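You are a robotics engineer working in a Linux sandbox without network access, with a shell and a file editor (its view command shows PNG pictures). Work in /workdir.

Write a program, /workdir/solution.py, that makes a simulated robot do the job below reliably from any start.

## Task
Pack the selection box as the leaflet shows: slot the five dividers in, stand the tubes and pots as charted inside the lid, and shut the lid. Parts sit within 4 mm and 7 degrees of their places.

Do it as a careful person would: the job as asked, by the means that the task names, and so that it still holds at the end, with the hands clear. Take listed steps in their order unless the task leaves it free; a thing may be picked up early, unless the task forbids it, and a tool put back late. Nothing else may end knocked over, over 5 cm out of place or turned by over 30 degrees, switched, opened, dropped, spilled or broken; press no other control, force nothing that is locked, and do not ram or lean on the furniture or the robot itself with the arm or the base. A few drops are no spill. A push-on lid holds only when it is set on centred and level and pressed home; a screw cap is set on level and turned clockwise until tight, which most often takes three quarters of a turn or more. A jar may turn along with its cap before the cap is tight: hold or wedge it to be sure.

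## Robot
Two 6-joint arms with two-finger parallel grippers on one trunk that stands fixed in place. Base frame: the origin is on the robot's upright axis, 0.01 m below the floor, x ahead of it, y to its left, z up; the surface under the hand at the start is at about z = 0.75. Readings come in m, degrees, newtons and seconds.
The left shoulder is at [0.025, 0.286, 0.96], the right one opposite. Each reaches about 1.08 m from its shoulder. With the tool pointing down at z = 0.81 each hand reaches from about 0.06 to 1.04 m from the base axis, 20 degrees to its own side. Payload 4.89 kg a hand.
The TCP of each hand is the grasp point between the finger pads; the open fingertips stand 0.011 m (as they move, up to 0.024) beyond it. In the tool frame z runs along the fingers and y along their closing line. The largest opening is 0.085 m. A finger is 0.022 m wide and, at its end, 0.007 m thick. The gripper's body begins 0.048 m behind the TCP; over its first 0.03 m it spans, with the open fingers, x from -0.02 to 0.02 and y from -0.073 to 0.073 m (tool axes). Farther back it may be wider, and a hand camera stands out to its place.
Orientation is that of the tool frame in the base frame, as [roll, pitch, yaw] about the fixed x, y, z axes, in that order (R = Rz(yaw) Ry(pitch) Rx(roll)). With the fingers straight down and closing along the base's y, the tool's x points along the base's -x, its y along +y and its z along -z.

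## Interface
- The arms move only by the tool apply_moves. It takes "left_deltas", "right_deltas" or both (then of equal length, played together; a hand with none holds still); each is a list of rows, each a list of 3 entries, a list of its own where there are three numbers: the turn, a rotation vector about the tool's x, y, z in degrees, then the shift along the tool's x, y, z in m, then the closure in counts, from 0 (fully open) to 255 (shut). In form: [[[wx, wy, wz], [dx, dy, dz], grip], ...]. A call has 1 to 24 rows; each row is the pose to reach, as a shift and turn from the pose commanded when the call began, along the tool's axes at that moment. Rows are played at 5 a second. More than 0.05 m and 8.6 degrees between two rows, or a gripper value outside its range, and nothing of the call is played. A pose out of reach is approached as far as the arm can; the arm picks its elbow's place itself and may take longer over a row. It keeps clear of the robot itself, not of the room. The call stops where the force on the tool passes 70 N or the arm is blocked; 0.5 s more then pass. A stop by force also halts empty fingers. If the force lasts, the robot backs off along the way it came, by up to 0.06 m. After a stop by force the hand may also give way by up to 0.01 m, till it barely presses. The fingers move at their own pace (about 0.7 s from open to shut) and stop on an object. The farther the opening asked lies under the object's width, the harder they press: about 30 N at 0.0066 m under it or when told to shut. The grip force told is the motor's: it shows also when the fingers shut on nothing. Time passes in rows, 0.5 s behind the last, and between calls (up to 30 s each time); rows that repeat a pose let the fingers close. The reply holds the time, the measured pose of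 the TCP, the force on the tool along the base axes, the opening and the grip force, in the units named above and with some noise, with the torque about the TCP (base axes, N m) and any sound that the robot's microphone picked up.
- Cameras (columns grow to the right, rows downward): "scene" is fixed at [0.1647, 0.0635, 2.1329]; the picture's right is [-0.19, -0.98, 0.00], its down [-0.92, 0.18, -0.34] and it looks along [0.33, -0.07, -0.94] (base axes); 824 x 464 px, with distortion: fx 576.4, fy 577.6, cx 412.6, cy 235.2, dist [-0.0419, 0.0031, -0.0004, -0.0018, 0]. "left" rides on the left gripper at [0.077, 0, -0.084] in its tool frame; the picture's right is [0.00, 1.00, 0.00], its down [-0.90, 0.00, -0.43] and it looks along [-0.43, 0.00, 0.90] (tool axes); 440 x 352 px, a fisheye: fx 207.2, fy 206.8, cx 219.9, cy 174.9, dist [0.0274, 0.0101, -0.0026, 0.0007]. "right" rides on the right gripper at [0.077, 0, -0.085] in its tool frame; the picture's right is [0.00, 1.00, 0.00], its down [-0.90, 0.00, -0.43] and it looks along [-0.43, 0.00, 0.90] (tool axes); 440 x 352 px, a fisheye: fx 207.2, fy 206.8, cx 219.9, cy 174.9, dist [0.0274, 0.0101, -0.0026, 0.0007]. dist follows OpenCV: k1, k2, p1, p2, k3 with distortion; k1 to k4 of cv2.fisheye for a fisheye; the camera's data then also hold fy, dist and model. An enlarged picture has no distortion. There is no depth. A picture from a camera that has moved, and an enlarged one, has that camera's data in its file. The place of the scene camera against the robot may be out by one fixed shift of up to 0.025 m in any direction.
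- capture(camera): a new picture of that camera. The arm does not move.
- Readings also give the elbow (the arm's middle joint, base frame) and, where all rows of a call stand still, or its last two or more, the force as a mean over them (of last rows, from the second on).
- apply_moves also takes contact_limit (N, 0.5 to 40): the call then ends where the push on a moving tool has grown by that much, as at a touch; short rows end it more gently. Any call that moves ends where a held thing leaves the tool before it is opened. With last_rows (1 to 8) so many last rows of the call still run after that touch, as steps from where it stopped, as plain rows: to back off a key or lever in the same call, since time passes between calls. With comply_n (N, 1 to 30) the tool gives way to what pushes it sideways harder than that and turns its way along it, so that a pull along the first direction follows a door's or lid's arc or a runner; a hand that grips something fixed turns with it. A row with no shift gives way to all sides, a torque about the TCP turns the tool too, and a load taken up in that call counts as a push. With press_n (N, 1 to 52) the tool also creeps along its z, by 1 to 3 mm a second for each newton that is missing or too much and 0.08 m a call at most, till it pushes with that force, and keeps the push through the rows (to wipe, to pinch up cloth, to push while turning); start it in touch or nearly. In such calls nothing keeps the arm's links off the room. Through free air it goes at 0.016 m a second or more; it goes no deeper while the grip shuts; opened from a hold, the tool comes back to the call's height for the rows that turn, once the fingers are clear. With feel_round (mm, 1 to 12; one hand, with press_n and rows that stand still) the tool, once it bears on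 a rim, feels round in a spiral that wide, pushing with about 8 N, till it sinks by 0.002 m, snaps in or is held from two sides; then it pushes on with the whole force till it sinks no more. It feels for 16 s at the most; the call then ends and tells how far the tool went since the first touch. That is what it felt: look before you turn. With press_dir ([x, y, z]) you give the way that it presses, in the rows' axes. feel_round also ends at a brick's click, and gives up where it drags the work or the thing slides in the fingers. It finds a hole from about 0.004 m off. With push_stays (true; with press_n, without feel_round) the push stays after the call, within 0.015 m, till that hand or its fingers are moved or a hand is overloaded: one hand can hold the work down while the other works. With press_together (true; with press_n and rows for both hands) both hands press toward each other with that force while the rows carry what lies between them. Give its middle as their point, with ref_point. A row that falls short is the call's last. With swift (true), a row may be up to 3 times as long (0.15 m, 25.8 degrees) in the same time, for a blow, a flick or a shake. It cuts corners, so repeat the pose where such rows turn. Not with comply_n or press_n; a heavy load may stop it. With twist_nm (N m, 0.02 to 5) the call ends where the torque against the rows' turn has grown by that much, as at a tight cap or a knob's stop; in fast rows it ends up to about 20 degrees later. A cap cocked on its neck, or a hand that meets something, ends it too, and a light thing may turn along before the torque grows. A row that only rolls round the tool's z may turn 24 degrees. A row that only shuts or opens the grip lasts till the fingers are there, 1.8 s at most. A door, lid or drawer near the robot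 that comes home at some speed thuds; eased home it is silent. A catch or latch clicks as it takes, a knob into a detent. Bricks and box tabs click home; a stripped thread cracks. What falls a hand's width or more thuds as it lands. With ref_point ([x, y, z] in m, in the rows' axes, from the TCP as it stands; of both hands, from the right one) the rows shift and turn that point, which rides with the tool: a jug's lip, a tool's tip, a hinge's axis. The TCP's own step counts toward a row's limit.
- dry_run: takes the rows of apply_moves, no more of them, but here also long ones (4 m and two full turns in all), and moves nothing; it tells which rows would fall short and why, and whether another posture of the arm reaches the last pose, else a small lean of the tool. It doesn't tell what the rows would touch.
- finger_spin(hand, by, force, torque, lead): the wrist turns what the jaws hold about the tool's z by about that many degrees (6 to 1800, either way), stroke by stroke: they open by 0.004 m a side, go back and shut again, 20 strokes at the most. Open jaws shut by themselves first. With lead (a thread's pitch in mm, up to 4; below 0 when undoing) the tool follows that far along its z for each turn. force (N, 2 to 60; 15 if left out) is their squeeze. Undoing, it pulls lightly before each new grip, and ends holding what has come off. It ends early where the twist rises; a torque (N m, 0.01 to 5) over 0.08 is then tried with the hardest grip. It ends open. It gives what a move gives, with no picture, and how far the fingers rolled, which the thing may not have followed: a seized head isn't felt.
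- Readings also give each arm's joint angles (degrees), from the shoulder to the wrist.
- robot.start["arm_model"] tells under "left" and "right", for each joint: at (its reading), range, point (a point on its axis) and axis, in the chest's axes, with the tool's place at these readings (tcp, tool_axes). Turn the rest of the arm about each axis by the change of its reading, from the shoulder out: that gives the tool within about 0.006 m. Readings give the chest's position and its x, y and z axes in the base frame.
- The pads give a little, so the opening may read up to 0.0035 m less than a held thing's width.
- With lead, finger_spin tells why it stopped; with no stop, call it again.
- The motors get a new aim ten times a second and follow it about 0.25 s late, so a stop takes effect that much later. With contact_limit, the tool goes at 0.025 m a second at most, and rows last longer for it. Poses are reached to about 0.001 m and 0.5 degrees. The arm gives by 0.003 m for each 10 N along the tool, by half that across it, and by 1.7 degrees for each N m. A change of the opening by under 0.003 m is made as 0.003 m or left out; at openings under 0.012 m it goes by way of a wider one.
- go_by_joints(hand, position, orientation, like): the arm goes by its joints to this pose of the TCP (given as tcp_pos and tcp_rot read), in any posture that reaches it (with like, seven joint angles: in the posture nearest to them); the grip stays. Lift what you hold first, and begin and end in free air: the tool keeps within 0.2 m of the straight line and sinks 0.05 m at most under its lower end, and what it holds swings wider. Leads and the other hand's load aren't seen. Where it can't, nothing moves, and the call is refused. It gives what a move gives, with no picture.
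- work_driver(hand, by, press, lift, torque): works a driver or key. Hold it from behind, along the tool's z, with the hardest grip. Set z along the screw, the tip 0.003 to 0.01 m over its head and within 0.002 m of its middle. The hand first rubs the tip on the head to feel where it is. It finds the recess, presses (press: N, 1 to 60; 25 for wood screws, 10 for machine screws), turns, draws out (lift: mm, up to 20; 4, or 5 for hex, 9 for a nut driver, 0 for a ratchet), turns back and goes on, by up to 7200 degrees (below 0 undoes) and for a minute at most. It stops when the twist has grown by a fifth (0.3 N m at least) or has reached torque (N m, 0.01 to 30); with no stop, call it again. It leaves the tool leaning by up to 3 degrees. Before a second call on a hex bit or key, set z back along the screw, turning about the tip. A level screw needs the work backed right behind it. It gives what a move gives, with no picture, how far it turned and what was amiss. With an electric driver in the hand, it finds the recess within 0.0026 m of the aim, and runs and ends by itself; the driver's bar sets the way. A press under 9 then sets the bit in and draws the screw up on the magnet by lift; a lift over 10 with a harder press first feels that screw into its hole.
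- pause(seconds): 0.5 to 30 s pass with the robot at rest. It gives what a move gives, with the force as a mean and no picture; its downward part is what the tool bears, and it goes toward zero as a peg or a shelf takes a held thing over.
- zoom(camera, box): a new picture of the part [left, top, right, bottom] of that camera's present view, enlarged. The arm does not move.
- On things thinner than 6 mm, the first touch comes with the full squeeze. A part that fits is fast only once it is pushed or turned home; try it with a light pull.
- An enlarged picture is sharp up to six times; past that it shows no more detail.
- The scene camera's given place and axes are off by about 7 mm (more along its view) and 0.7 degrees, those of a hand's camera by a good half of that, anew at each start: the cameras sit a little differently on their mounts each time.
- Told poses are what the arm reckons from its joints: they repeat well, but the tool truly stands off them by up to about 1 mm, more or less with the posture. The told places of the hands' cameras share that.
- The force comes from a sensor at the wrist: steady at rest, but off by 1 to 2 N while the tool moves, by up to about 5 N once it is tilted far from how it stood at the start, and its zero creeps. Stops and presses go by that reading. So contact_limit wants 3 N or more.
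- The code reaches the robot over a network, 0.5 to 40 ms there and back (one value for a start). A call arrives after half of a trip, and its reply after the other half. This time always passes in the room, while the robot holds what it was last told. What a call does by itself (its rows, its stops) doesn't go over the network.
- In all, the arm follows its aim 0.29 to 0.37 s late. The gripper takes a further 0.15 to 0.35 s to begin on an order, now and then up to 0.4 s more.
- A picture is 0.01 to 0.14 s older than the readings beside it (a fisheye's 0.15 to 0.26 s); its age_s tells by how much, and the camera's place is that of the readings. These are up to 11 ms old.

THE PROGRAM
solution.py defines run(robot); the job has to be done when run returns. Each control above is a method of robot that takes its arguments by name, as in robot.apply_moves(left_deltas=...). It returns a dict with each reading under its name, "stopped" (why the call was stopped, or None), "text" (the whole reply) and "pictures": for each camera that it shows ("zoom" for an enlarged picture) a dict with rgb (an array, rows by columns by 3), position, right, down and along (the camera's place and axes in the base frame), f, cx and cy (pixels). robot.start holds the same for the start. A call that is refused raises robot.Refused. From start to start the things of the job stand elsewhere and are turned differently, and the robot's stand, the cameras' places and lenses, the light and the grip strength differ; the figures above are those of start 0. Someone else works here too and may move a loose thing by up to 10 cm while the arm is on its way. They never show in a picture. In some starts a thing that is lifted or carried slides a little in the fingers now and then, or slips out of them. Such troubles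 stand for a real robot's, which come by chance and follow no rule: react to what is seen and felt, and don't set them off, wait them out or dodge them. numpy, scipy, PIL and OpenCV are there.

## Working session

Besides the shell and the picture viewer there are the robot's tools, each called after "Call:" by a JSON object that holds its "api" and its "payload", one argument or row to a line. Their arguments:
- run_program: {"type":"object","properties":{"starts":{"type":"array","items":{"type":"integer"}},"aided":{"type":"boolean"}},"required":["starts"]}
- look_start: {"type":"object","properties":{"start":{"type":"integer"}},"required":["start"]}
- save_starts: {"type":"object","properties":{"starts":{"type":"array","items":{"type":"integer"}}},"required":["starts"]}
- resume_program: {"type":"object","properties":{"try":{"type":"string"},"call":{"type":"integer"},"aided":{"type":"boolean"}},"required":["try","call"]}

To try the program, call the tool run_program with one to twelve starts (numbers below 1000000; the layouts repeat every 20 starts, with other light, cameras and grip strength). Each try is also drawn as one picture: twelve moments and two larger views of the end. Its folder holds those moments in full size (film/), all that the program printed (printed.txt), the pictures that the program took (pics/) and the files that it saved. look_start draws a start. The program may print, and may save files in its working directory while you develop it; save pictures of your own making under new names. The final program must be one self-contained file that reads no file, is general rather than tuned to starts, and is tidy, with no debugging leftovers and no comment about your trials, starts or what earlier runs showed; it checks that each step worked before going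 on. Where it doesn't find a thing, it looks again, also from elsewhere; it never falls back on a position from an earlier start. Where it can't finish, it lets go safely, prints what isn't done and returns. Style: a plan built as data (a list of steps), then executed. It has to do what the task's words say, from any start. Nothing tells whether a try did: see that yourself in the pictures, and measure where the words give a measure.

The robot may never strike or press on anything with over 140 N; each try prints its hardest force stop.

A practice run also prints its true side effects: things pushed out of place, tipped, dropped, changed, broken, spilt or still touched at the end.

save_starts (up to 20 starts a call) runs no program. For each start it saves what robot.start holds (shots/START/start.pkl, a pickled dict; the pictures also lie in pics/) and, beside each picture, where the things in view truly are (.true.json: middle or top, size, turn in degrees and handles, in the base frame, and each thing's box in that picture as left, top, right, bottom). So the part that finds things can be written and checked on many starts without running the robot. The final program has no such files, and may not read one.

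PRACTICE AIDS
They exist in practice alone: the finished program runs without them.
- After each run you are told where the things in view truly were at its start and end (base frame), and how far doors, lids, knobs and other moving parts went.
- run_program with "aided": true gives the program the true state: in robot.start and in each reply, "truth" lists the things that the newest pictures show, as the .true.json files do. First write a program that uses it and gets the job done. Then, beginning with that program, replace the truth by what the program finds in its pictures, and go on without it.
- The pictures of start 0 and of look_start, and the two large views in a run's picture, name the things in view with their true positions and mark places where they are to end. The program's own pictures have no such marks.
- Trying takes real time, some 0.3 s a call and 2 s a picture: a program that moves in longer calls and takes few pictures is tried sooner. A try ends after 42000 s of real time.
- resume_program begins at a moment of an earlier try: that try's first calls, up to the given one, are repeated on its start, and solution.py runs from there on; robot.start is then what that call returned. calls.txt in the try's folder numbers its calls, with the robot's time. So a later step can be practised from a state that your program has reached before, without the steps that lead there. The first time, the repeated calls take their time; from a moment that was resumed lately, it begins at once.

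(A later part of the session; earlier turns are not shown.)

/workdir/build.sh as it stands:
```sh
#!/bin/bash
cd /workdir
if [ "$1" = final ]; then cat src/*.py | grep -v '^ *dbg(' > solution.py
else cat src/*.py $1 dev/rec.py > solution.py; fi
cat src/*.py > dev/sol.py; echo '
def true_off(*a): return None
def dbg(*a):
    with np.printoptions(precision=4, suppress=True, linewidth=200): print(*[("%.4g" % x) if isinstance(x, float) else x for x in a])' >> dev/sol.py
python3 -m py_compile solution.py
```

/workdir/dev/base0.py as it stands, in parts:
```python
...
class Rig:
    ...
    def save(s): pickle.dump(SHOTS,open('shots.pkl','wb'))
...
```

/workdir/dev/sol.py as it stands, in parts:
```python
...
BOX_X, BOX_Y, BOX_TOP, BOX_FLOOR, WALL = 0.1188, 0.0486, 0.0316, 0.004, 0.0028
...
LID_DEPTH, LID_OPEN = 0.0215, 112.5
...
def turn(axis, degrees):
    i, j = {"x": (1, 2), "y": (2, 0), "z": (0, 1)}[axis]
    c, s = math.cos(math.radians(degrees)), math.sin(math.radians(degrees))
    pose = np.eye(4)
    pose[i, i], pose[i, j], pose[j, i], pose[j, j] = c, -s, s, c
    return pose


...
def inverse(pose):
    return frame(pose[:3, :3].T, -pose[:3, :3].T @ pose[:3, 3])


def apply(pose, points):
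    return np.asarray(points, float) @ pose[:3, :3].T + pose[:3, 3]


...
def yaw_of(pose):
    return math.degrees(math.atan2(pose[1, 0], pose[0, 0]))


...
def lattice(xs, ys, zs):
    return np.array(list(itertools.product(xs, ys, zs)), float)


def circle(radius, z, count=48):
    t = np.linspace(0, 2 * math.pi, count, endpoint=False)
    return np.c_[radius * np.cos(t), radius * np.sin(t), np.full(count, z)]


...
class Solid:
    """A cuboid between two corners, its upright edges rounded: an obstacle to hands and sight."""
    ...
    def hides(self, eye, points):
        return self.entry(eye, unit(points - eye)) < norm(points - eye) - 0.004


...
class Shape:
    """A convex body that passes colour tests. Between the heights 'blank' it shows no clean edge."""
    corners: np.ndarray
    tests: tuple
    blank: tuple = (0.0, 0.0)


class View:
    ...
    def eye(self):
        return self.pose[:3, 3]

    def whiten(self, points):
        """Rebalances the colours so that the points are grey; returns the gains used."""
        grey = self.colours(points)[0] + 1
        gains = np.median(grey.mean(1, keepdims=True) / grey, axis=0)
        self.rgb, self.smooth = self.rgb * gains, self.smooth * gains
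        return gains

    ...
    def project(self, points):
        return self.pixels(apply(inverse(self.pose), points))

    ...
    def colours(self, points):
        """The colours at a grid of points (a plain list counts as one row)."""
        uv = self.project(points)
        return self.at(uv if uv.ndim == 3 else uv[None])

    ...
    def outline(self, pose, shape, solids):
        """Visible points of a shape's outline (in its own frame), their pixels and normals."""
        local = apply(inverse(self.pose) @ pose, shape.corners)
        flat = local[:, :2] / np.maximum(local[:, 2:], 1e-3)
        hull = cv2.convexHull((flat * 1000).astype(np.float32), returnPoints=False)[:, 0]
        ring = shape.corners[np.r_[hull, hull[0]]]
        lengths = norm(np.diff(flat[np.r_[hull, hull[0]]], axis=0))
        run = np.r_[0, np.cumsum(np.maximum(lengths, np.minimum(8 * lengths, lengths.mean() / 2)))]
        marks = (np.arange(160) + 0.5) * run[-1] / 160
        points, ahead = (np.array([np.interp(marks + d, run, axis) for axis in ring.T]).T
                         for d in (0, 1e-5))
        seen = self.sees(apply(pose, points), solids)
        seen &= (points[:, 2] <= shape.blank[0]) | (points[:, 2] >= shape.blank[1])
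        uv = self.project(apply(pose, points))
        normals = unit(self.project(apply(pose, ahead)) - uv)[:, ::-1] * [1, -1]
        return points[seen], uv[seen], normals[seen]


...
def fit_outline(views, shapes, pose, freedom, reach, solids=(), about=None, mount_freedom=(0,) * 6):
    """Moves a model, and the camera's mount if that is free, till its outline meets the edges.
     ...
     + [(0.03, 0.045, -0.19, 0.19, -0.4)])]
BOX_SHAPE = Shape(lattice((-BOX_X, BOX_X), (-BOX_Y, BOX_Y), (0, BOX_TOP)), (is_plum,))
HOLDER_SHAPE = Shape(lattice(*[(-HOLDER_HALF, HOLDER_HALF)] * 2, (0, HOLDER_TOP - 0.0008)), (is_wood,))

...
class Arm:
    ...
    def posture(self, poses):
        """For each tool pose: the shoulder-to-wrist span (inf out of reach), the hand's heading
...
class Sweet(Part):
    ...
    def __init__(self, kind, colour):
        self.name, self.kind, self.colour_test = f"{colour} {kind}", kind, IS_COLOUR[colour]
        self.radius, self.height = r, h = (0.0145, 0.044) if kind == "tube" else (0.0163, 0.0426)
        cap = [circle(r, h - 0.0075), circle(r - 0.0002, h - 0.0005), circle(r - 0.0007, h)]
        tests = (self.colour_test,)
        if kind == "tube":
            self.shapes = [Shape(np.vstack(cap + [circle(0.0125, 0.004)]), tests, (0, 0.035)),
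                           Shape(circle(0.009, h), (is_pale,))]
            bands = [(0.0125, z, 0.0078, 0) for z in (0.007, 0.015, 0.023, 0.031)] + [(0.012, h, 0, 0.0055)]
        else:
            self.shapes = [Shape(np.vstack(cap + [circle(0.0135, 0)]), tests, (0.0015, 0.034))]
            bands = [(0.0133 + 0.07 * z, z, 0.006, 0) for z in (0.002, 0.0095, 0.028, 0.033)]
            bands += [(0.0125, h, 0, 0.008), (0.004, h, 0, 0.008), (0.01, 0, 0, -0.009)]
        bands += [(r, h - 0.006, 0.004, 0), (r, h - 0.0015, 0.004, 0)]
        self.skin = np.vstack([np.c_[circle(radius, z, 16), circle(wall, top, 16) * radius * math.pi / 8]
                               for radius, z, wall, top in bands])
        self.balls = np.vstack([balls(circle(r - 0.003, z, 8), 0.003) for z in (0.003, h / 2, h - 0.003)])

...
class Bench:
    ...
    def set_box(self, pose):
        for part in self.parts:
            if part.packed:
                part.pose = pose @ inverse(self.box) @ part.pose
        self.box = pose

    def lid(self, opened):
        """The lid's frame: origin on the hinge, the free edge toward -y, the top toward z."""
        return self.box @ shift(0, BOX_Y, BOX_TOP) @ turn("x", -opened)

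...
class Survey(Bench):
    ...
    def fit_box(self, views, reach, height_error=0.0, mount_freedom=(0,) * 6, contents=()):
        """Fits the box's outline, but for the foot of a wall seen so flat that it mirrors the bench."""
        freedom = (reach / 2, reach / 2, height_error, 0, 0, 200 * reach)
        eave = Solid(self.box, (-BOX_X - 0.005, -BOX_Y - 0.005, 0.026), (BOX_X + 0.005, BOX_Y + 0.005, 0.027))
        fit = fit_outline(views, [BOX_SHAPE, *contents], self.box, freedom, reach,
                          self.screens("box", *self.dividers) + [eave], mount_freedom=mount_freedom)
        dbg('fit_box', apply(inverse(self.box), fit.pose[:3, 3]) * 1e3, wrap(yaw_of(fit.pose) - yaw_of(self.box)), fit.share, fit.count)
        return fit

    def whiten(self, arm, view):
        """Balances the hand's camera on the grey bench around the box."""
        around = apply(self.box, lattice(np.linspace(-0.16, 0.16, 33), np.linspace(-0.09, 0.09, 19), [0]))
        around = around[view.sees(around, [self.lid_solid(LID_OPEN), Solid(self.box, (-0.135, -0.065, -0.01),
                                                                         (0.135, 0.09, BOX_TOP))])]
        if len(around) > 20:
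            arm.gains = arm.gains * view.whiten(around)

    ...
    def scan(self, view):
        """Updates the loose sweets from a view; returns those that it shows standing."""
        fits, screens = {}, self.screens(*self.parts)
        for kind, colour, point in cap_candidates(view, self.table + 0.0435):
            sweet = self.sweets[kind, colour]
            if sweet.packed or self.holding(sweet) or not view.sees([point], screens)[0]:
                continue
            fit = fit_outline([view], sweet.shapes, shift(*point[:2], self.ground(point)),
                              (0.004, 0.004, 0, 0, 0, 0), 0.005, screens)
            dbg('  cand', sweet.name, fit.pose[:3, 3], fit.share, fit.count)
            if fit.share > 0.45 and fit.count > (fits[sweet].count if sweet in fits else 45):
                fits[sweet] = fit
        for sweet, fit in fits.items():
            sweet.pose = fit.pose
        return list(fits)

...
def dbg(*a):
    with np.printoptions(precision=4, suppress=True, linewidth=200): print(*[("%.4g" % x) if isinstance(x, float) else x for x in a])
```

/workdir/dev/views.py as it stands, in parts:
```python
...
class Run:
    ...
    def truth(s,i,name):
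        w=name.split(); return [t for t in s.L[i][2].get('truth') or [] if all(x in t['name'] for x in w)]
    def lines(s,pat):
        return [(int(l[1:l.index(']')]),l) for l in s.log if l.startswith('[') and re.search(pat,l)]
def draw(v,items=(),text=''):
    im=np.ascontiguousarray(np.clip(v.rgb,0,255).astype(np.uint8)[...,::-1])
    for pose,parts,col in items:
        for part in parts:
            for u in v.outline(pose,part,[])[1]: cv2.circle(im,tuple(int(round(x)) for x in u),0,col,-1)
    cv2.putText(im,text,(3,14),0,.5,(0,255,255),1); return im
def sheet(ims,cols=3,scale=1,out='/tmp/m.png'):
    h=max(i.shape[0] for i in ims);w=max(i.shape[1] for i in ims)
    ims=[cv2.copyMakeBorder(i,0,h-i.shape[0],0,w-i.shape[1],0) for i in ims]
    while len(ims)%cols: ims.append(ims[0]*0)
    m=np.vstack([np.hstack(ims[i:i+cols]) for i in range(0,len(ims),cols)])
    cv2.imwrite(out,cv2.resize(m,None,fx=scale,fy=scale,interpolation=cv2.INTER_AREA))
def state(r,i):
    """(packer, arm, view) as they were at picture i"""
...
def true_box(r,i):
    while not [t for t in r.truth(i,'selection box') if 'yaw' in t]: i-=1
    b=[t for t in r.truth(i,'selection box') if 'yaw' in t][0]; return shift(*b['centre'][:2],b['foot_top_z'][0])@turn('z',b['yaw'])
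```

View /workdir/runs/013_start118/film.png

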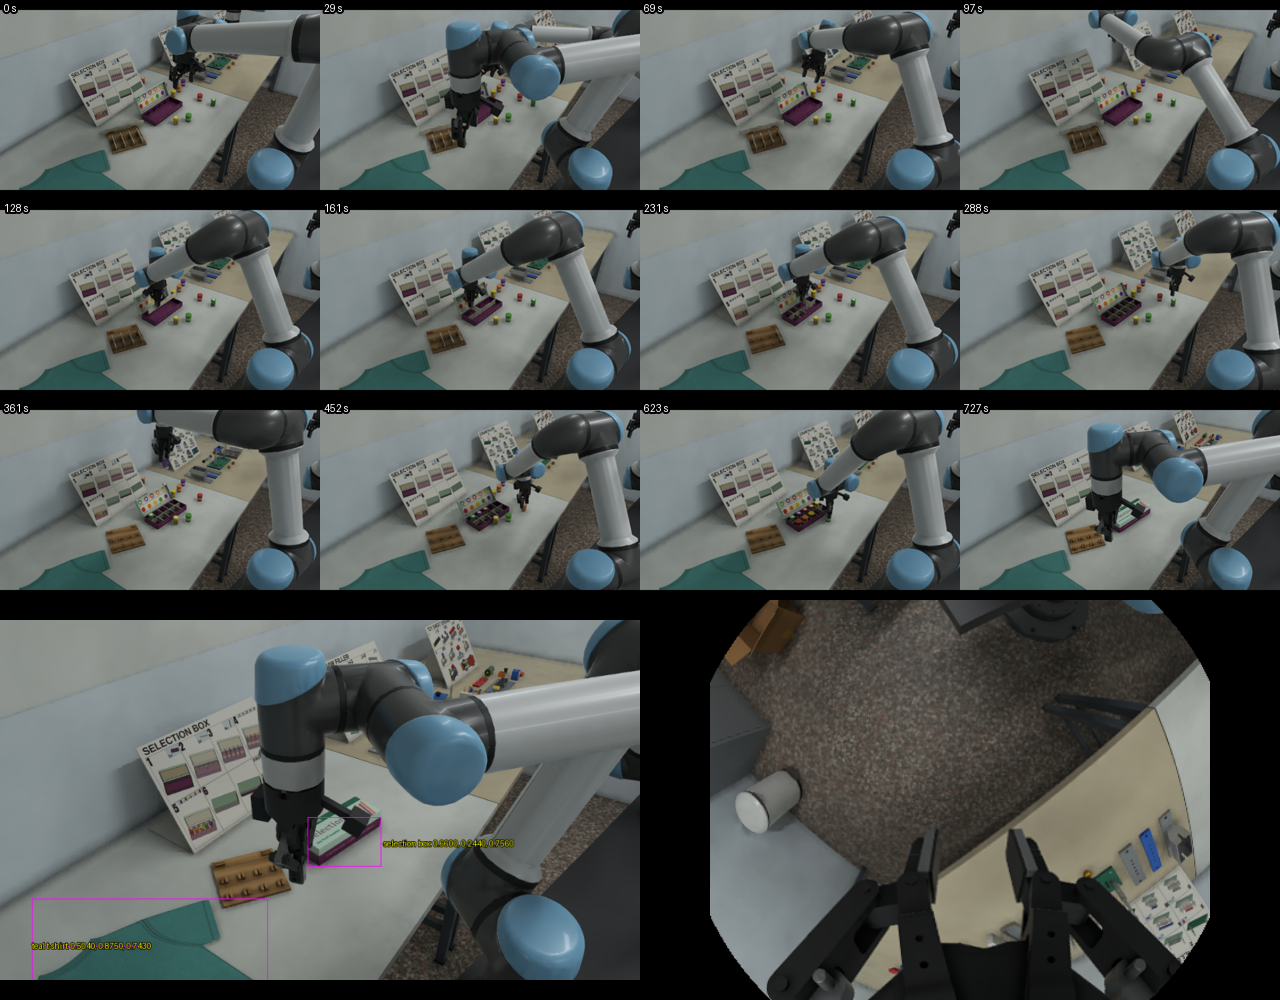

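```bash
cd /workdir && cat dev/calls.py; python3 dev/calls.py runs/013_start118 189 198; grep -E "^\[(18[5-9]|19[0-9]|23[0-9]|24[0-7])\]" runs/013_start118/log.txt | grep -E "PLAN|gripped|!" | cut -c1-170;  python3 dev/calls.py runs/013_start118 240 247; echo; python3 dev/calls.py runs/013_start101 313 320; grep -E "^\[(30[0-9]|31[0-9]|38[0-9]|39[0-5])\]" runs/013_start101/log.txt | grep -E "PLAN|gripped|!" | cut -c1-170;  python3 dev/calls.py runs/013_start101 386 395
```

```text
import sys; from views import *
np.set_printoptions(precision=1,suppress=True,linewidth=200)
r=Run(sys.argv[1]); i0,i1=int(sys.argv[2]),int(sys.argv[3]); name=' '.join(sys.argv[4:])
j=i0
while not [t for t in r.truth(j,'selection box') if 'yaw' in t]: j-=1
b=[t for t in r.truth(j,'selection box') if 'yaw' in t][0]; box=shift(*b['centre'][:2],b['foot_top_z'][0])@turn('z',b['yaw']); side='left'
for i in range(i0,i1+1):
    n,k,q=r.L[i]
    side='left' if 'left_deltas' in k else 'right' if 'right_deltas' in k else side
    if 'left_tcp_pos' in q:
        a=r.arms[side]; a.reading=q; P=inverse(box)@a.pose
        print(i,n[:5],side[0],len(k.get(side+'_deltas',[])),k.get('contact_limit',''),P[:3,3]*1e3,round(yaw_of(P)),round(slope(-P[:3,2])),np.array(q[side+'_ft_force']),q[side+'_gripper_width'],'STOP' if q.get('stopped') else '',*[apply(inverse(box),t['centre'])*1e3 for t in r.truth(i,'selection box')][:1],*['%s t%s y%s'%(apply(inverse(box),t['centre'])*1e3,t.get('tilt'),t.get('yaw')) for t in sorted(r.truth(i,name),key=lambda t:norm(t['centre']-a.pose[:3,3]))[:1] if name])
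    for k,l in r.lines('.'):
        if k==i and '!' not in l and 'cand' not in l: print('    ',l[:140])
189 pause l 0  [-93.8  22.4 107.5] -90 1 [ 0.6 -0.7 -0.3] 0.0352  [ 0.  0. 16.]
     [190] fit_box [-0.1193 -0.2042  0.    ] 0.01056 0.7493 284
     [190] refit green tube [ 0.1267 -0.0278] 1 248 TRUE [ 0.5 -0.   0.1] tilt 0
     [190] PLACED green tube [0.5 0.1 0.1] tilt 0 True
     [190] PLAN purple tube left 6.671 tilt 16 w 0.029 -0.003382 -165.7 0.055 [0. 0. 0.]
191 apply l 16  [-74.2  39.8 187.3] -114 2 [ 0.1 -0.3  0.2] 0.0553  [ 0.  0. 16.]
192 apply l 16  [ 30.9 130.4 185.7] 119 9 [0.7 0.2 0.2] 0.0553  [ 0.  0. 16.]
193 apply l 16  [ 59.7 135.6 105.9] 97 16 [ 0.2 -0.2  0.1] 0.0553  [ 0.  0. 16.]
194 pause l 0  [ 59.5 135.5 105.5] 97 16 [ 0.5 -0.1  0.1] 0.0553  [ 0.  0. 16.]
196 apply l 11 8 [ 62.7 118.1  55.8] 97 16 [1.6 0.  1.8] 0.0557  [ -2.9 -27.9  25. ]
197 apply l 2  [ 62.8 118.   55. ] 97 16 [ 0.3 -0.3  0. ] 0.0293  [ -3.7 -33.8  16. ]
     [197] gripped False 0.001042 0.0293 29.2
198 apply l 6  [ 60.7 136.  105.6] 97 16 [ 0.2 -0.7 -0.8] 0.0293  [ -3.7 -33.8  16. ]
[186]    ! apply_moves stopped in row 15 (left hand): the force on the tool changed by as much as was asked; the  {}
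[190] PLAN purple tube left 6.671 tilt 16 w 0.029 -0.003382 -165.7 0.055 [0. 0. 0.]
[197] gripped False 0.001042 0.0293 29.2
[241] PLAN orange tube left 3.908 tilt 46 w 0.029 -0.01378 6.894 0.055 [0. 0. 0.]
[246] gripped False 0.0006132 0.0289 30.2
240 pause l 0  [  4.   18.1 107. ] -60 24 [ 1.5 -0.6  0. ] 0.0355  [ 0.  0. 16.]
     [241] fit_box [-0.1335  0.1454  0.    ] -0.01437 0.6111 209
     [241] refit red tube [ 0.6836 -0.2355] 0.9742 227 TRUE [-0.1 -0.5  0.1] tilt 0
     [241] PLACED red tube [0.2 0.2 0.1] tilt 0 True
     [241] PLAN orange tube left 3.908 tilt 46 w 0.029 -0.01378 6.894 0.055 [0. 0. 0.]
242 apply l 21  [163.4 341.7  95.3] -81 46 [ 1.8 -1.   0.9] 0.0557  [ 0.  0. 16.]
243 pause l 0  [163.3 341.6  95.1] -81 46 [ 2.1 -0.8  0.8] 0.0557  [ 0.  0. 16.]
245 apply l 10 8 [164.5 341.1  45.9] -81 46 [ 1.7 -0.8  0.8] 0.0557  [ -2.7 -15.8  25. ]
246 apply l 2  [164.5 341.   45.9] -81 46 [ 2.  -1.   0.6] 0.0289  [ -2.7 -15.8  25. ]
     [246] gripped False 0.0006132 0.0289 30.2
247 apply l 6  [164.4 341.4  96.5] -81 46 [ 2.  -0.9  0. ] 0.0289  [ -3.1 -19.8  16. ]
     [247] ASIDE orange tube [0.58   0.05   0.7399] 0 45.9

313 apply r 16  [ 81.  179.4 105.4] 94 8 [ 0.9 -0.1  0.2] 0.0584  [ 0.  0. 16.]
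314 pause r 0  [ 81.  179.4 105.5] 94 8 [0.8 0.1 0.2] 0.0584  [ 0.  0. 16.]
316 apply r 11 8 [ 81.  179.5  55.2] 94 8 [ 0.8 -0.6 -0.1] 0.0584  [ 0.  0. 16.]
317 apply r 2  [ 81.1 179.5  55.6] 94 8 [ 0.5 -0.2  0.5] 0.0324  [ 0.  0. 16.]
     [317] gripped False 0.0009512 0.0324 23.9
318 apply r 6  [ 81.3 179.7 105.7] 94 8 [ 1.1 -0.7 -0.2] 0.0324  [ 0.  0. 16.]
319 apply r 9  [-95.2 -22.8 110.2] 90 8 [ 1.9 -1.5  1.1] 0.0324  [ -94.2 -128.9   16. ]
320 pause r 0  [-95.4 -22.8 110.2] 90 8 [ 1.2 -0.7  0.6] 0.0324  [ -94.2 -128.9   16. ]
[307]    ! apply_moves stopped in row 15 (right hand): the force on the tool changed by as much as was asked; the {}
[311] PLAN red pot right 1.179 tilt 8 w 0.0326 0.0001762 180.1 0.0586 [0. 0. 0.]
[317] gripped False 0.0009512 0.0324 23.9
[383]    ! apply_moves stopped in row 15 (right hand): the force on the tool changed by as much as was asked; the {}
[387] PLAN green pot right 1.052 tilt 7.22 w 0.0326 -0.0001762 41.24 0.0586 [0. 0. 0.]
[394] gripped False 0.04429 0.0588 0.1
386 pause l 0  [-631.  -275.9  353.1] -65 0 [-1.   0.2 -0.5] 0.0388  [-0.  0. 16.]
     [387] fit_box [ 0.033  -0.0766  0.    ] -0.002583 0.7483 214
     [387] refit yellow pot [ 0.9582 -0.0808] 0.8961 69 TRUE [ 0.2 -0.1 -0.7] tilt 0
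     [387] PLACED yellow pot [ 0.4  0.8 -0.7] tilt 0 True
     [387] PLAN green pot right 1.052 tilt 7.22 w 0.0326 -0.0001762 41.24 0.0586 [0. 0. 0.]
388 apply r 12  [ 23.7 103.8 190.3] -90 9 [0.  0.1 0.2] 0.0588  [-0.  0. 16.]
389 apply r 11  [ 39.3 223.9 105.1] -54 7 [ 0.5  0.1 -0.2] 0.0588  [-0.  0. 16.]
390 pause r 0  [ 39.3 223.9 105.2] -54 7 [ 0.3  0.1 -0.1] 0.0588  [-0.  0. 16.]
392 apply r 18  [ 40.  222.3 104.1] -7 4 [ 0.2  0.1 -0.6] 0.0588  [-0.  0. 16.]
393 pause r 0  [ 39.9 222.4 104.1] -7 4 [-0.2  0.3 -0.4] 0.0588  [-0.  0. 16.]
394 apply r 10 8 [ 39.9 221.1  99.2] 1 4 [ 0.3  0.  -0.3] 0.0588  [-0.  0. 16.]
     [394] gripped False 0.04429 0.0588 0.1
395 apply r 6  [ 39.1 218.4 124.1] 1 4 [ 0.1  0.1 -0.7] 0.0588  [-0.  0. 16.]
     [395] FAIL fill cell 4 of the front row the fingers missed the green pot
     [395] FAIL fill cell 4 of the front row no clear way for the right hand
     [395] FAIL fill cell 4 of the front row no clear way for the right hand
     [395] FAIL fill cell 4 of the front row no clear way for the right hand
     [395] FAIL clear the hands no clear way for the right hand
     [395] FAIL clear the hands no clear way for the right hand
     [395] FAIL clear the hands no clear way for the right hand
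     [395] FAIL clear the hands no clear way for the right hand
     [395] cpu 39.98
```

```bash
cd /workdir && cat > dev/t7.py <<'E'
from views import *
np.set_printoptions(precision=1,suppress=True,linewidth=200)
r=Run('runs/013_start101'); a=r.arms['right']
print([j['range'] for j in r.L[0][2]['arm_model']['right']['joints']] if 'joints' in r.L[0][2]['arm_model']['right'] else r.L[0][2]['arm_model']['right'])
for i in (310,312,313,318,319,330,370,376,386,388,389,392,394):
    q=r.L[i][2]
    if 'right_tcp_pos' in q:
        a.reading=q; s,h,_=a.posture([a.pose]); print(i,q['right_joint angles'],s*1e3,h,q['text'][:160] if i in (389,) else '')
r=Run('runs/013_start118'); last=None
for i,(n,k,q) in enumerate(r.L):
    for t in q.get('truth') or []:
        if 'lid' in t['name']:
            v=str({k:v for k,v in t.items() if k not in('box','centre','name','size','handles')})[:90]
            if v!=last: print(i,v); last=v
ims=[]
r=Run('runs/013_start106'); p,a,v=state(r,7); ims.append(draw(v,[(p.box,[BOX_SHAPE],(0,255,0))],'106')); print(a.gains, cv2.cvtColor(v.colours(apply(p.box,lattice((-.08,0,.08),[-.02],[.004]))).astype(np.float32),cv2.COLOR_RGB2HSV))
p.whiten(a,v); print(a.gains*100,cv2.cvtColor(v.colours(apply(p.box,lattice((-.08,0,.08),[-.02],[.004]))).astype(np.float32),cv2.COLOR_RGB2HSV)); ims.append(draw(v,[(p.box,[BOX_SHAPE],(0,255,0))],'106'))
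sheet(ims,2,1)
E
python3 dev/t7.py | head -50
```

```text
{'at': [-1.72, 1.98, 0.0, 112.52, 114.5, 90.05, -1.68], 'range': [[-170.0, 170.0], [-95.0, 112.0], [0.0, 0.0], [2.0, 164.0], [-66.0, 273.0], [-170.0, 170.0], [-175.0, 175.0]], 'point': [[0.06, -0.42, 0.0], [0.0642, -0.2821, 0.0], [0.0642, -0.2821, 0.0], [0.0749, -0.4134, 0.4247], [0.4314, -0.4242, 0.2622], [0.4352, -0.2972, 0.2622], [0.5352, -0.3003, 0.1622]], 'axis': [[0.0, 0.0, 1.0], [0.0301, 0.9995, 0.0], [0.0, 0.0, 0.0], [0.0301, 0.9995, 0.0], [-0.0301, -0.9995, 0.0], [-0.9995, 0.0301, 0.0], [0.0, -0.0008, -1.0]], 'slides': [False, False, False, False, False, False, False], 'tcp': [0.5352, -0.3004, 0.0201], 'tool_axes': [[-1.0, 0.0008, 0.0], [0.0008, 1.0, -0.0008], [0.0, -0.0008, -1.0]]}
310 [8.6, 44.2, 0.0, 76.1, 127.7, 87.8, -17.2] [643.7] [25.9] 
312 [8.5, 50.5, 0.0, 51.4, 109.6, 89.8, -94.6] [736.] [103.] 
313 [8.2, 69.6, 0.0, 27.0, 104.5, 91.4, -172.2] [inf] [180.4] 
318 [8.1, 69.4, 0.0, 27.4, 104.8, 91.3, -171.7] [794.1] [179.9] 
319 [24.3, 52.1, 0.0, 60.6, 119.5, 93.7, -152.0] [705.6] [176.3] 
330 [-61.6, -23.2, 0.0, 116.7, 93.5, 90.1, -31.7] [429.5] [-29.9] 
370 [2.1, 70.5, 0.0, 26.8, 108.8, 101.3, 45.7] [794.6] [-43.6] 
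376 [32.9, 41.0, 0.0, 82.3, 128.2, 105.4, 71.3] [615.6] [-38.4] 
386 [32.7, 40.9, 0.0, 82.4, 128.5, 105.1, 71.3] [615.2] [-38.6] 
388 [24.2, 47.3, 0.0, 57.3, 111.7, 95.2, 19.3] [717.3] [4.9] 
389 [18.8, 71.2, 0.0, 23.4, 101.0, 87.3, -22.4] [800.1] [41.1] time: 707.4
left_tcp_pos: [0.3272, 0.6386, 1.0851]
left_tcp_rot: [-180.0, 0.2, -149.8]
left_ft_force: [-0.9, 0.4, 0.2]
left_torque: [-0.05, -0.12, 0.0]
left_gri
392 [18.7, 81.5, 0.0, 1.1, 84.6, 86.7, -69.1] [inf] [87.8] 
394 [18.6, 81.2, 0.0, 2.3, 85.0, 86.5, -76.8] [inf] [95.4] 
1 {'moves': 'turns', 'axis': [-0.14, 0.99, 0.0], 'pivot': [0.771, 0.239, 0.772], 'now': 112.
78 {'moves': 'turns', 'axis': [-0.14, 0.99, 0.0], 'pivot': [0.772, 0.24, 0.772], 'now': 112.1
79 {'moves': 'turns', 'axis': [-0.14, 0.99, 0.0], 'pivot': [0.772, 0.24, 0.772], 'now': 112.2
99 {'moves': 'turns', 'axis': [-0.14, 0.99, 0.0], 'pivot': [0.772, 0.239, 0.772], 'now': 112.
141 {'moves': 'turns', 'axis': [-0.14, 0.99, 0.0], 'pivot': [0.772, 0.24, 0.772], 'now': 112.5
162 {'moves': 'turns', 'axis': [-0.14, 0.99, 0.0], 'pivot': [0.772, 0.24, 0.772], 'now': 112.6
163 {'moves': 'turns', 'axis': [-0.14, 0.99, 0.0], 'pivot': [0.772, 0.246, 0.772], 'now': 112.
171 {'moves': 'turns', 'axis': [-0.14, 0.99, 0.0], 'pivot': [0.772, 0.246, 0.772], 'now': 120.
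[1. 1. 1.] [[[320.2   0.4  69. ]
  [318.7   0.5  75.7]
  [318.7   0.5  67.7]]]
[ 99.7  98.2 102.2] [[[319.6   0.4  68.8]
  [318.1   0.5  75.5]
  [318.2   0.5  67.5]]]
```

View /tmp/m.png

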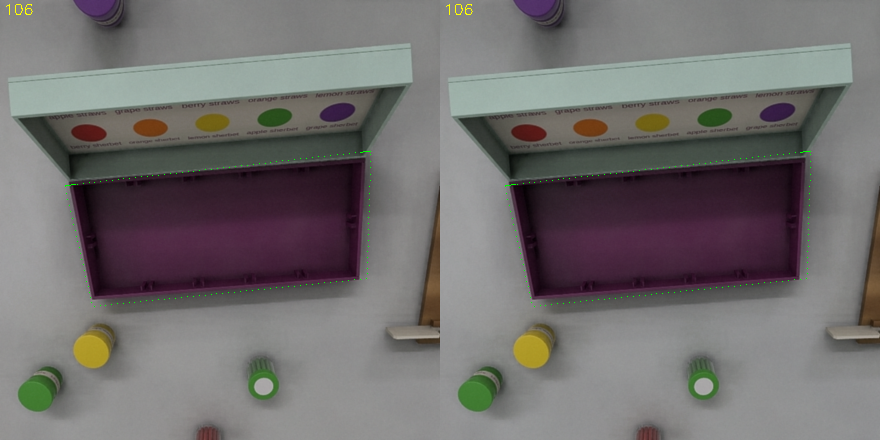

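```bash
cd /workdir && cat > /tmp/e.py <<'E'
import sys; sys.path.insert(0,'dev'); from ed import *
sub(V,'''    """A convex body that passes colour tests. Between the heights 'blank' it shows no clean edge."""
    corners: np.ndarray
    tests: tuple
    blank: tuple = (0.0, 0.0)
''','''    """A convex body that passes colour tests."""
    corners: np.ndarray
    tests: tuple
    blank: tuple = (0.0, 0.0)       # between these heights it shows no clean edge
    screen: Solid = None            # nor behind this solid, which is given in the body's frame
''')
sub(V,'''        uv = self.project(apply(pose, points))
        normals''','''        if shape.screen:
            seen &= ~shape.screen.hides(apply(inverse(pose), self.eye), points)
        uv = self.project(apply(pose, points))
        normals''')
sub(V,'''BOX_SHAPE = Shape(lattice((-BOX_X, BOX_X), (-BOX_Y, BOX_Y), (0, BOX_TOP)), (is_plum,))
''','''# A wall seen at a glancing angle mirrors the bench, so its foot is screened off as if by an eave.
BOX_SHAPE = Shape(lattice((-BOX_X, BOX_X), (-BOX_Y, BOX_Y), (0, BOX_TOP)), (is_plum,),
                  screen=Solid(np.eye(4), (-0.124, -0.054, 0.026), (0.124, 0.054, 0.027)))
LID_SHAPE = Shape(lattice((-BOX_X, BOX_X), (-2 * BOX_Y, 0), (0, LID_DEPTH)), (is_mint,))
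''')
sub(P,"Shape(circle(0.009, h), (is_pale,))]","Shape(circle(0.009, h), (is_pale,), screen=Solid(np.eye(4), (-r, -r, 0), (r, r, h)))]")
sub(S,'''        """Fits the box's outline, but for the foot of a wall seen so flat that it mirrors the bench."""
''','')
sub(S,'''        eave = Solid(''','',upto='        fit = fit_outline(views, [BOX')
sub(S," + [eave], mount",", mount")
sub(S,'''        for sweet, fit in fits.items():
            sweet.pose = fit.pose
''','''        for sweet, fit in fits.items():
            sweet.pose = fit.pose @ turn("z", 0 if sweet.pose is None else yaw_of(sweet.pose))
''')
sub(S,'''    def whiten(self, arm''','''    def measure_lid(self, view):
        """Updates how far the lid stands open, if the view shows it: a touch may have swung it."""
        fit = fit_outline([view], [LID_SHAPE], self.lid(self.lid_angle), (0, 0, 0, 5, 0, 0), 0.025)
        swing = inverse(self.box) @ fit.pose
        dbg('lid', math.degrees(math.atan2(swing[1, 2], swing[2, 2])), fit.share, fit.count)
        if fit.share > 0.4 and fit.count > 20:
            self.lid_angle = math.degrees(math.atan2(swing[1, 2], swing[2, 2]))

    def whiten(self, arm''')
E
python3 /tmp/e.py && ./build.sh && cat > dev/t7.py <<'E'
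from views import *
import os
np.set_printoptions(precision=2,suppress=True,linewidth=200)
out=[]; sol.dbg=lambda *a:out.append(a); R=[]; rng=np.random.default_rng(0)
for n in (100,101,104,109,111,112,113,117,118):
    r=Run('runs/013_start%d'%n); state(r,r.idx[0]); now=112
    for i,(nm,k,q) in enumerate(r.L):
        for t in r.truth(i,'box lid'): now=t['now']
        g=r.snap.get(i)
        if g and (g['caller'][0]=='put_in' or g['caller'][1]=='look_for_box') and i>45 and now>100:
            p,a,v=state(r,i); T=true_box(r,i); T[2,3]=p.table; p.set_box(T); p.set_box(p.fit_box([v],.004).pose)
            for start in (now,now-9):
                p.lid_angle=start; p.measure_lid(v); R.append((n,i,g['caller'][0]=='put_in',now-start,out[-1][1]-now,*out[-1][2:]))
R=np.array(R); np.save('/tmp/R.npy',R)
for close in (0,1):
  for s in (0,9):
    X=R[(R[:,2]==close)&(abs(R[:,3]-s)<.1)]; ok=(X[:,5]>.4)&(X[:,6]>20)
    print(close,s,len(X),ok.sum(),np.percentile(X[ok,4],[0,5,25,50,75,95,100]),'share',np.percentile(X[:,5],[5,25,50,75]))
    print(X[ok&(abs(X[:,4])>2.5)][:8])
E
python3 dev/t7.py
```

```text
0 0 7 7 [-4.69 -3.29  0.03  4.48  4.52  4.58  4.59] share [0.62 0.92 0.93 1.  ]
[[101.   324.     0.     0.    -4.69   0.49  48.  ]
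 [118.   206.     0.     0.     4.54   0.92 123.  ]
 [118.   212.     0.     0.     4.5    0.92 134.  ]
 [118.   270.     0.     0.     4.59   1.   125.  ]
 [118.   293.     0.     0.     4.48   0.99 115.  ]]
0 9 7 7 [-4.69 -3.3   0.02  4.4   4.47  4.51  4.51] share [0.62 0.91 0.93 1.  ]
[[101.   324.     0.     9.    -4.69   0.49  48.  ]
 [118.   206.     0.     9.     4.49   0.91 122.  ]
 [118.   212.     0.     9.     4.45   0.93 135.  ]
 [118.   270.     0.     9.     4.51   1.   124.  ]
 [118.   293.     0.     9.     4.4    0.99 115.  ]]
1 0 254 156 [-1.17 -0.58  0.    0.41  1.37  3.34  6.16] share [0.03 0.63 0.9  0.97]
[[101.   302.     1.     0.     4.35   0.47  22.  ]
 [113.   160.     1.     0.     3.2    0.98  59.  ]
 [113.   169.     1.     0.     3.75   0.76  45.  ]
 [113.   221.     1.     0.     2.78   0.98  47.  ]
 [113.   230.     1.     0.     2.91   0.92  45.  ]
 [113.   241.     1.     0.     2.67   0.76  32.  ]
 [113.   250.     1.     0.     2.74   0.79  34.  ]
 [113.   260.     1.     0.     2.65   0.97  30.  ]]
1 9 254 137 [-13.72  -9.21  -8.32  -5.76  -0.18   1.03   5.89] share [0.   0.55 0.85 0.94]
[[100.    75.     1.     9.    -7.47   1.    34.  ]
 [100.    84.     1.     9.    -7.46   1.    32.  ]
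 [100.    96.     1.     9.    -5.84   0.85  28.  ]
 [100.   105.     1.     9.    -5.78   0.85  28.  ]
 [100.   168.     1.     9.    -4.25   0.92  35.  ]
 [100.   180.     1.     9.    -9.     0.92  24.  ]
 [100.   189.     1.     9.    -9.     0.91  30.  ]
 [100.   199.     1.     9.    -8.86   0.96  22.  ]]
```

```bash
cd /workdir && cat > dev/t7.py <<'E'
from views import *
import os
np.set_printoptions(precision=1,suppress=True,linewidth=200)
for d in sorted(glob.glob('runs/01*')):
    try: r=Run(d)
    except Exception: continue
    for i,l in r.lines('lid end'):
        j=i
        while 'contact_limit' in r.L[j][1]: j-=1
        side='left' if 'left_deltas' in r.L[i][1] else 'right'; a=r.arms[side]; B=inverse(true_box(r,j-3)); a.reading=r.L[j][2]; P=B@a.pose
        print(d[5:],i,side[0],'x%.0f'%(P[0,3]*1e3),P[:3,2],round(yaw_of(P)),*['%s %s'%((B@true_box(r,k))[:3,3]*1e3,np.array(r.L[k][2][side+'_ft_force'])) for k in range(j+1,i+1)],l[l.index('end')+4:],[re.findall('(?:sound|heard).*',r.L[k][2]['text']) for k in range(j+1,i+1)][-1])
E
python3 dev/t7.py
```

```text
010_start10 341 l x-4 [-0. -0. -1.] -90 [0. 0. 0.] [-0.6 -0.7 -1. ] [0. 0. 0.] [-0.5 -0.1  0.9] stopped in row 15 (left hand): the force on the tool changed by as much as was asked; the commanded pose now lies on the row's line, as far along as the tool got [-0.4114 -1.4295  2.6996] [-0.5 -0.1  0.9] ['heard: click']
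010_start2 329 r x1 [-0. -0. -1.] -90 [0. 0. 0.] [ 0.2 -0.1  0.5] [0. 0. 0.] [0.4 0.1 1.6] stopped in row 15 (right hand): the force on the tool changed by as much as was asked; the commanded pose now lies on the row's line, as far along as the tool got [0.5496 0.75   1.8353] [0.4 0.1 1.6] ['heard: click']
010_start32 349 l x1 [ 0. -0. -1.] -90 [0. 0. 0.] [-0.1  0.8 -0.9] [0. 0. 0.] [-0.3  0.9  0. ] stopped in row 15 (left hand): the force on the tool changed by as much as was asked; the commanded pose now lies on the row's line, as far along as the tool got [0.3553 0.9033 2.1601] [-0.3  0.9  0. ] ['heard: click']
010_start4 345 l x1 [-0. -0. -1.] -90 [0. 0. 0.] [0.  0.3 0.8] [0. 0. 0.] [0.1 0.4 1.5] stopped in row 15 (left hand): the force on the tool changed by as much as was asked; the commanded pose now lies on the row's line, as far along as the tool got [ 0.7554 -0.1432  2.2289] [0.1 0.4 1.5] ['heard: click']
010_start5 356 l x-0 [ 0. -0. -1.] -90 [0. 0. 0.] [-0.5  0.6  0.2] [0. 0. 0.] [-0.8  0.   1.5] stopped in row 15 (left hand): the force on the tool changed by as much as was asked; the commanded pose now lies on the row's line, as far along as the tool got [0.649  0.2661 1.9605] [-0.8  0.   1.5] ['heard: click']
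010_start6 339 r x0 [-0. -0. -1.] 90 [0. 0. 0.] [-0.3 -0.2  0.6] [0. 0. 0.] [-0.1 -0.3  1.6] stopped in row 15 (right hand): the force on the tool changed by as much as was asked; the commanded pose now lies on the row's line, as far along as the tool got [-0.721   0.5697  1.8715] [-0.1 -0.3  1.6] ['heard: click']
010_start7 340 l x0 [ 0. -0. -1.] -90 [0. 0. 0.] [ 0.   0.6 -0.4] [0. 0. 0.] [-0.4  0.4  1.6] stopped in row 15 (left hand): the force on the tool changed by as much as was asked; the commanded pose now lies on the row's line, as far along as the tool got [0.362  0.1242 1.0182] [-0.4  0.4  1.6] ['heard: click']
010_start8 343 l x-1 [-0.  0. -1.] 90 [0. 0. 0.] [-1.4  0.1 -0.1] [0. 0. 0.] [ 0.1 -0.7  1.1] stopped in row 15 (left hand): the force on the tool changed by as much as was asked; the commanded pose now lies on the row's line, as far along as the tool got [-0.8446 -0.2574  2.0655] [ 0.1 -0.7  1.1] ['heard: click']
010_start9 340 r x47 [-0. -0. -1.] -90 [0. 0. 0.] [0.8 0.5 0.2] [-1.   0.1  0. ] [-0.3 -0.8  4.6] None [ 0.8274 -0.3189 -0.4171] [-0.3 -0.8  4.6] ['heard: click']
011_start103 370 r x0 [ 0.  0. -1.] 90 [0. 0. 0.] [-0.7  0.4 -0.2] [0. 0. 0.] [-0.2  0.5  1.5] [-0.4488  0.0538  1.6779] ['heard: click']
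011_start107 435 l x2 [ 0.  0. -1.] -90 [0. 0. 0.] [0.4 0.2 0.1] [0. 0. 0.] [0.  0.5 1.4] [0.8561 1.3579 1.981 ] ['heard: click']
011_start114 407 r x-2 [ 0.  0. -1.] -90 [0. 0. 0.] [0.4 0.5 0. ] [ 0.1 -1.   0. ] [0.1 0.8 0.3] [0.0071 1.3543 2.2945] ['heard: click']
012_start105 389 r x2 [-0. -0. -1.] -90 [ 0.8 -0.5  0. ] [ 0.8 -1.5 -0.2] [ 0.8 -0.5  0. ] [ 0.3 -0.9  0.9] [ 0.3765 -0.2744  1.2116] ['heard: click']
012_start115 384 r x0 [-0. -0. -1.] 90 [0. 0. 0.] [-0.4  0.1 -0.1] [0. 0. 0.] [ 0.  -0.1  0.5] [0.1424 0.3048 1.3265] ['heard: click']
012_start116 376 r x1 [-0.  0. -1.] 90 [0. 0. 0.] [-0.1  0.3  0. ] [0. 0. 0.] [0.1 0.2 0.7] [-0.2726  0.5565  2.0424] ['heard: click']
013_start100 364 l x-2 [-0. -0. -1.] -89 [0. 0. 0.] [ 0.6 -0.7 -0.8] [0. 0. 0.] [ 0.7 -0.4  0.6] [0.1641 0.5462 1.7647] ['heard: click']
013_start104 372 r x2 [-0.  0. -1.] -90 [0. 0. 0.] [0.5 1.4 0.1] [0. 0. 0.] [0.8 1.4 1. ] [0.2514 1.1159 2.0279] ['heard: click']
013_start108 487 r x1 [ 0.  0. -1.] 90 [  0.6 -29.1   0. ] [0.2 0.7 0.4] [  0.6 -29.1   0. ] [-0.5 -0.3  6.2] [-0.1222 -0.7168 -0.4923] ['heard: click']
013_start109 363 r x49 [ 0. -0. -1.] -90 [0. 0. 0.] [-0.4  1.3 -0.1] [0. 0. 0.] [-0.3  0.6  1.6] [0.7906 0.375  1.7712] ['heard: click']
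013_start112 369 l x-0 [ 0. -0. -1.] -90 [0. 0. 0.] [0.6 0.1 0.5] [0. 0. 0.] [ 1.3 -0.1  1.5] [-0.0154  0.6127  1.3689] ['heard: click']
013_start113 385 r x1 [-0. -0. -1.] 90 [0. 0. 0.] [-0.7  0.   0.2] [0. 0. 0.] [-0.4 -0.2  1.2] [-0.3243  0.7368  2.254 ] ['heard: click']
013_start117 367 l x-2 [-0. -0. -1.] -89 [0. 0. 0.] [ 0.8  0.9 -0.1] [0. 0. 0.] [0.6 0.7 1.2] [ 0.7632 -0.2568  0.8987] ['heard: click']
013_start118 405 l x0 [-0.  0. -1.] -90 [ 0.7 -6.   0. ] [ 0.7 -0.6 -0.5] [158.938    8.1037  45.6945] []
013_start118 413 l x-1 [-0. -0. -1.] -90 [0. 0. 0.] [ 0.9 -0.1 -0.7] [0. 0. 0.] [ 0.2 -0.4  1.5] [1.538  0.3037 2.2945] ['heard: click']
```

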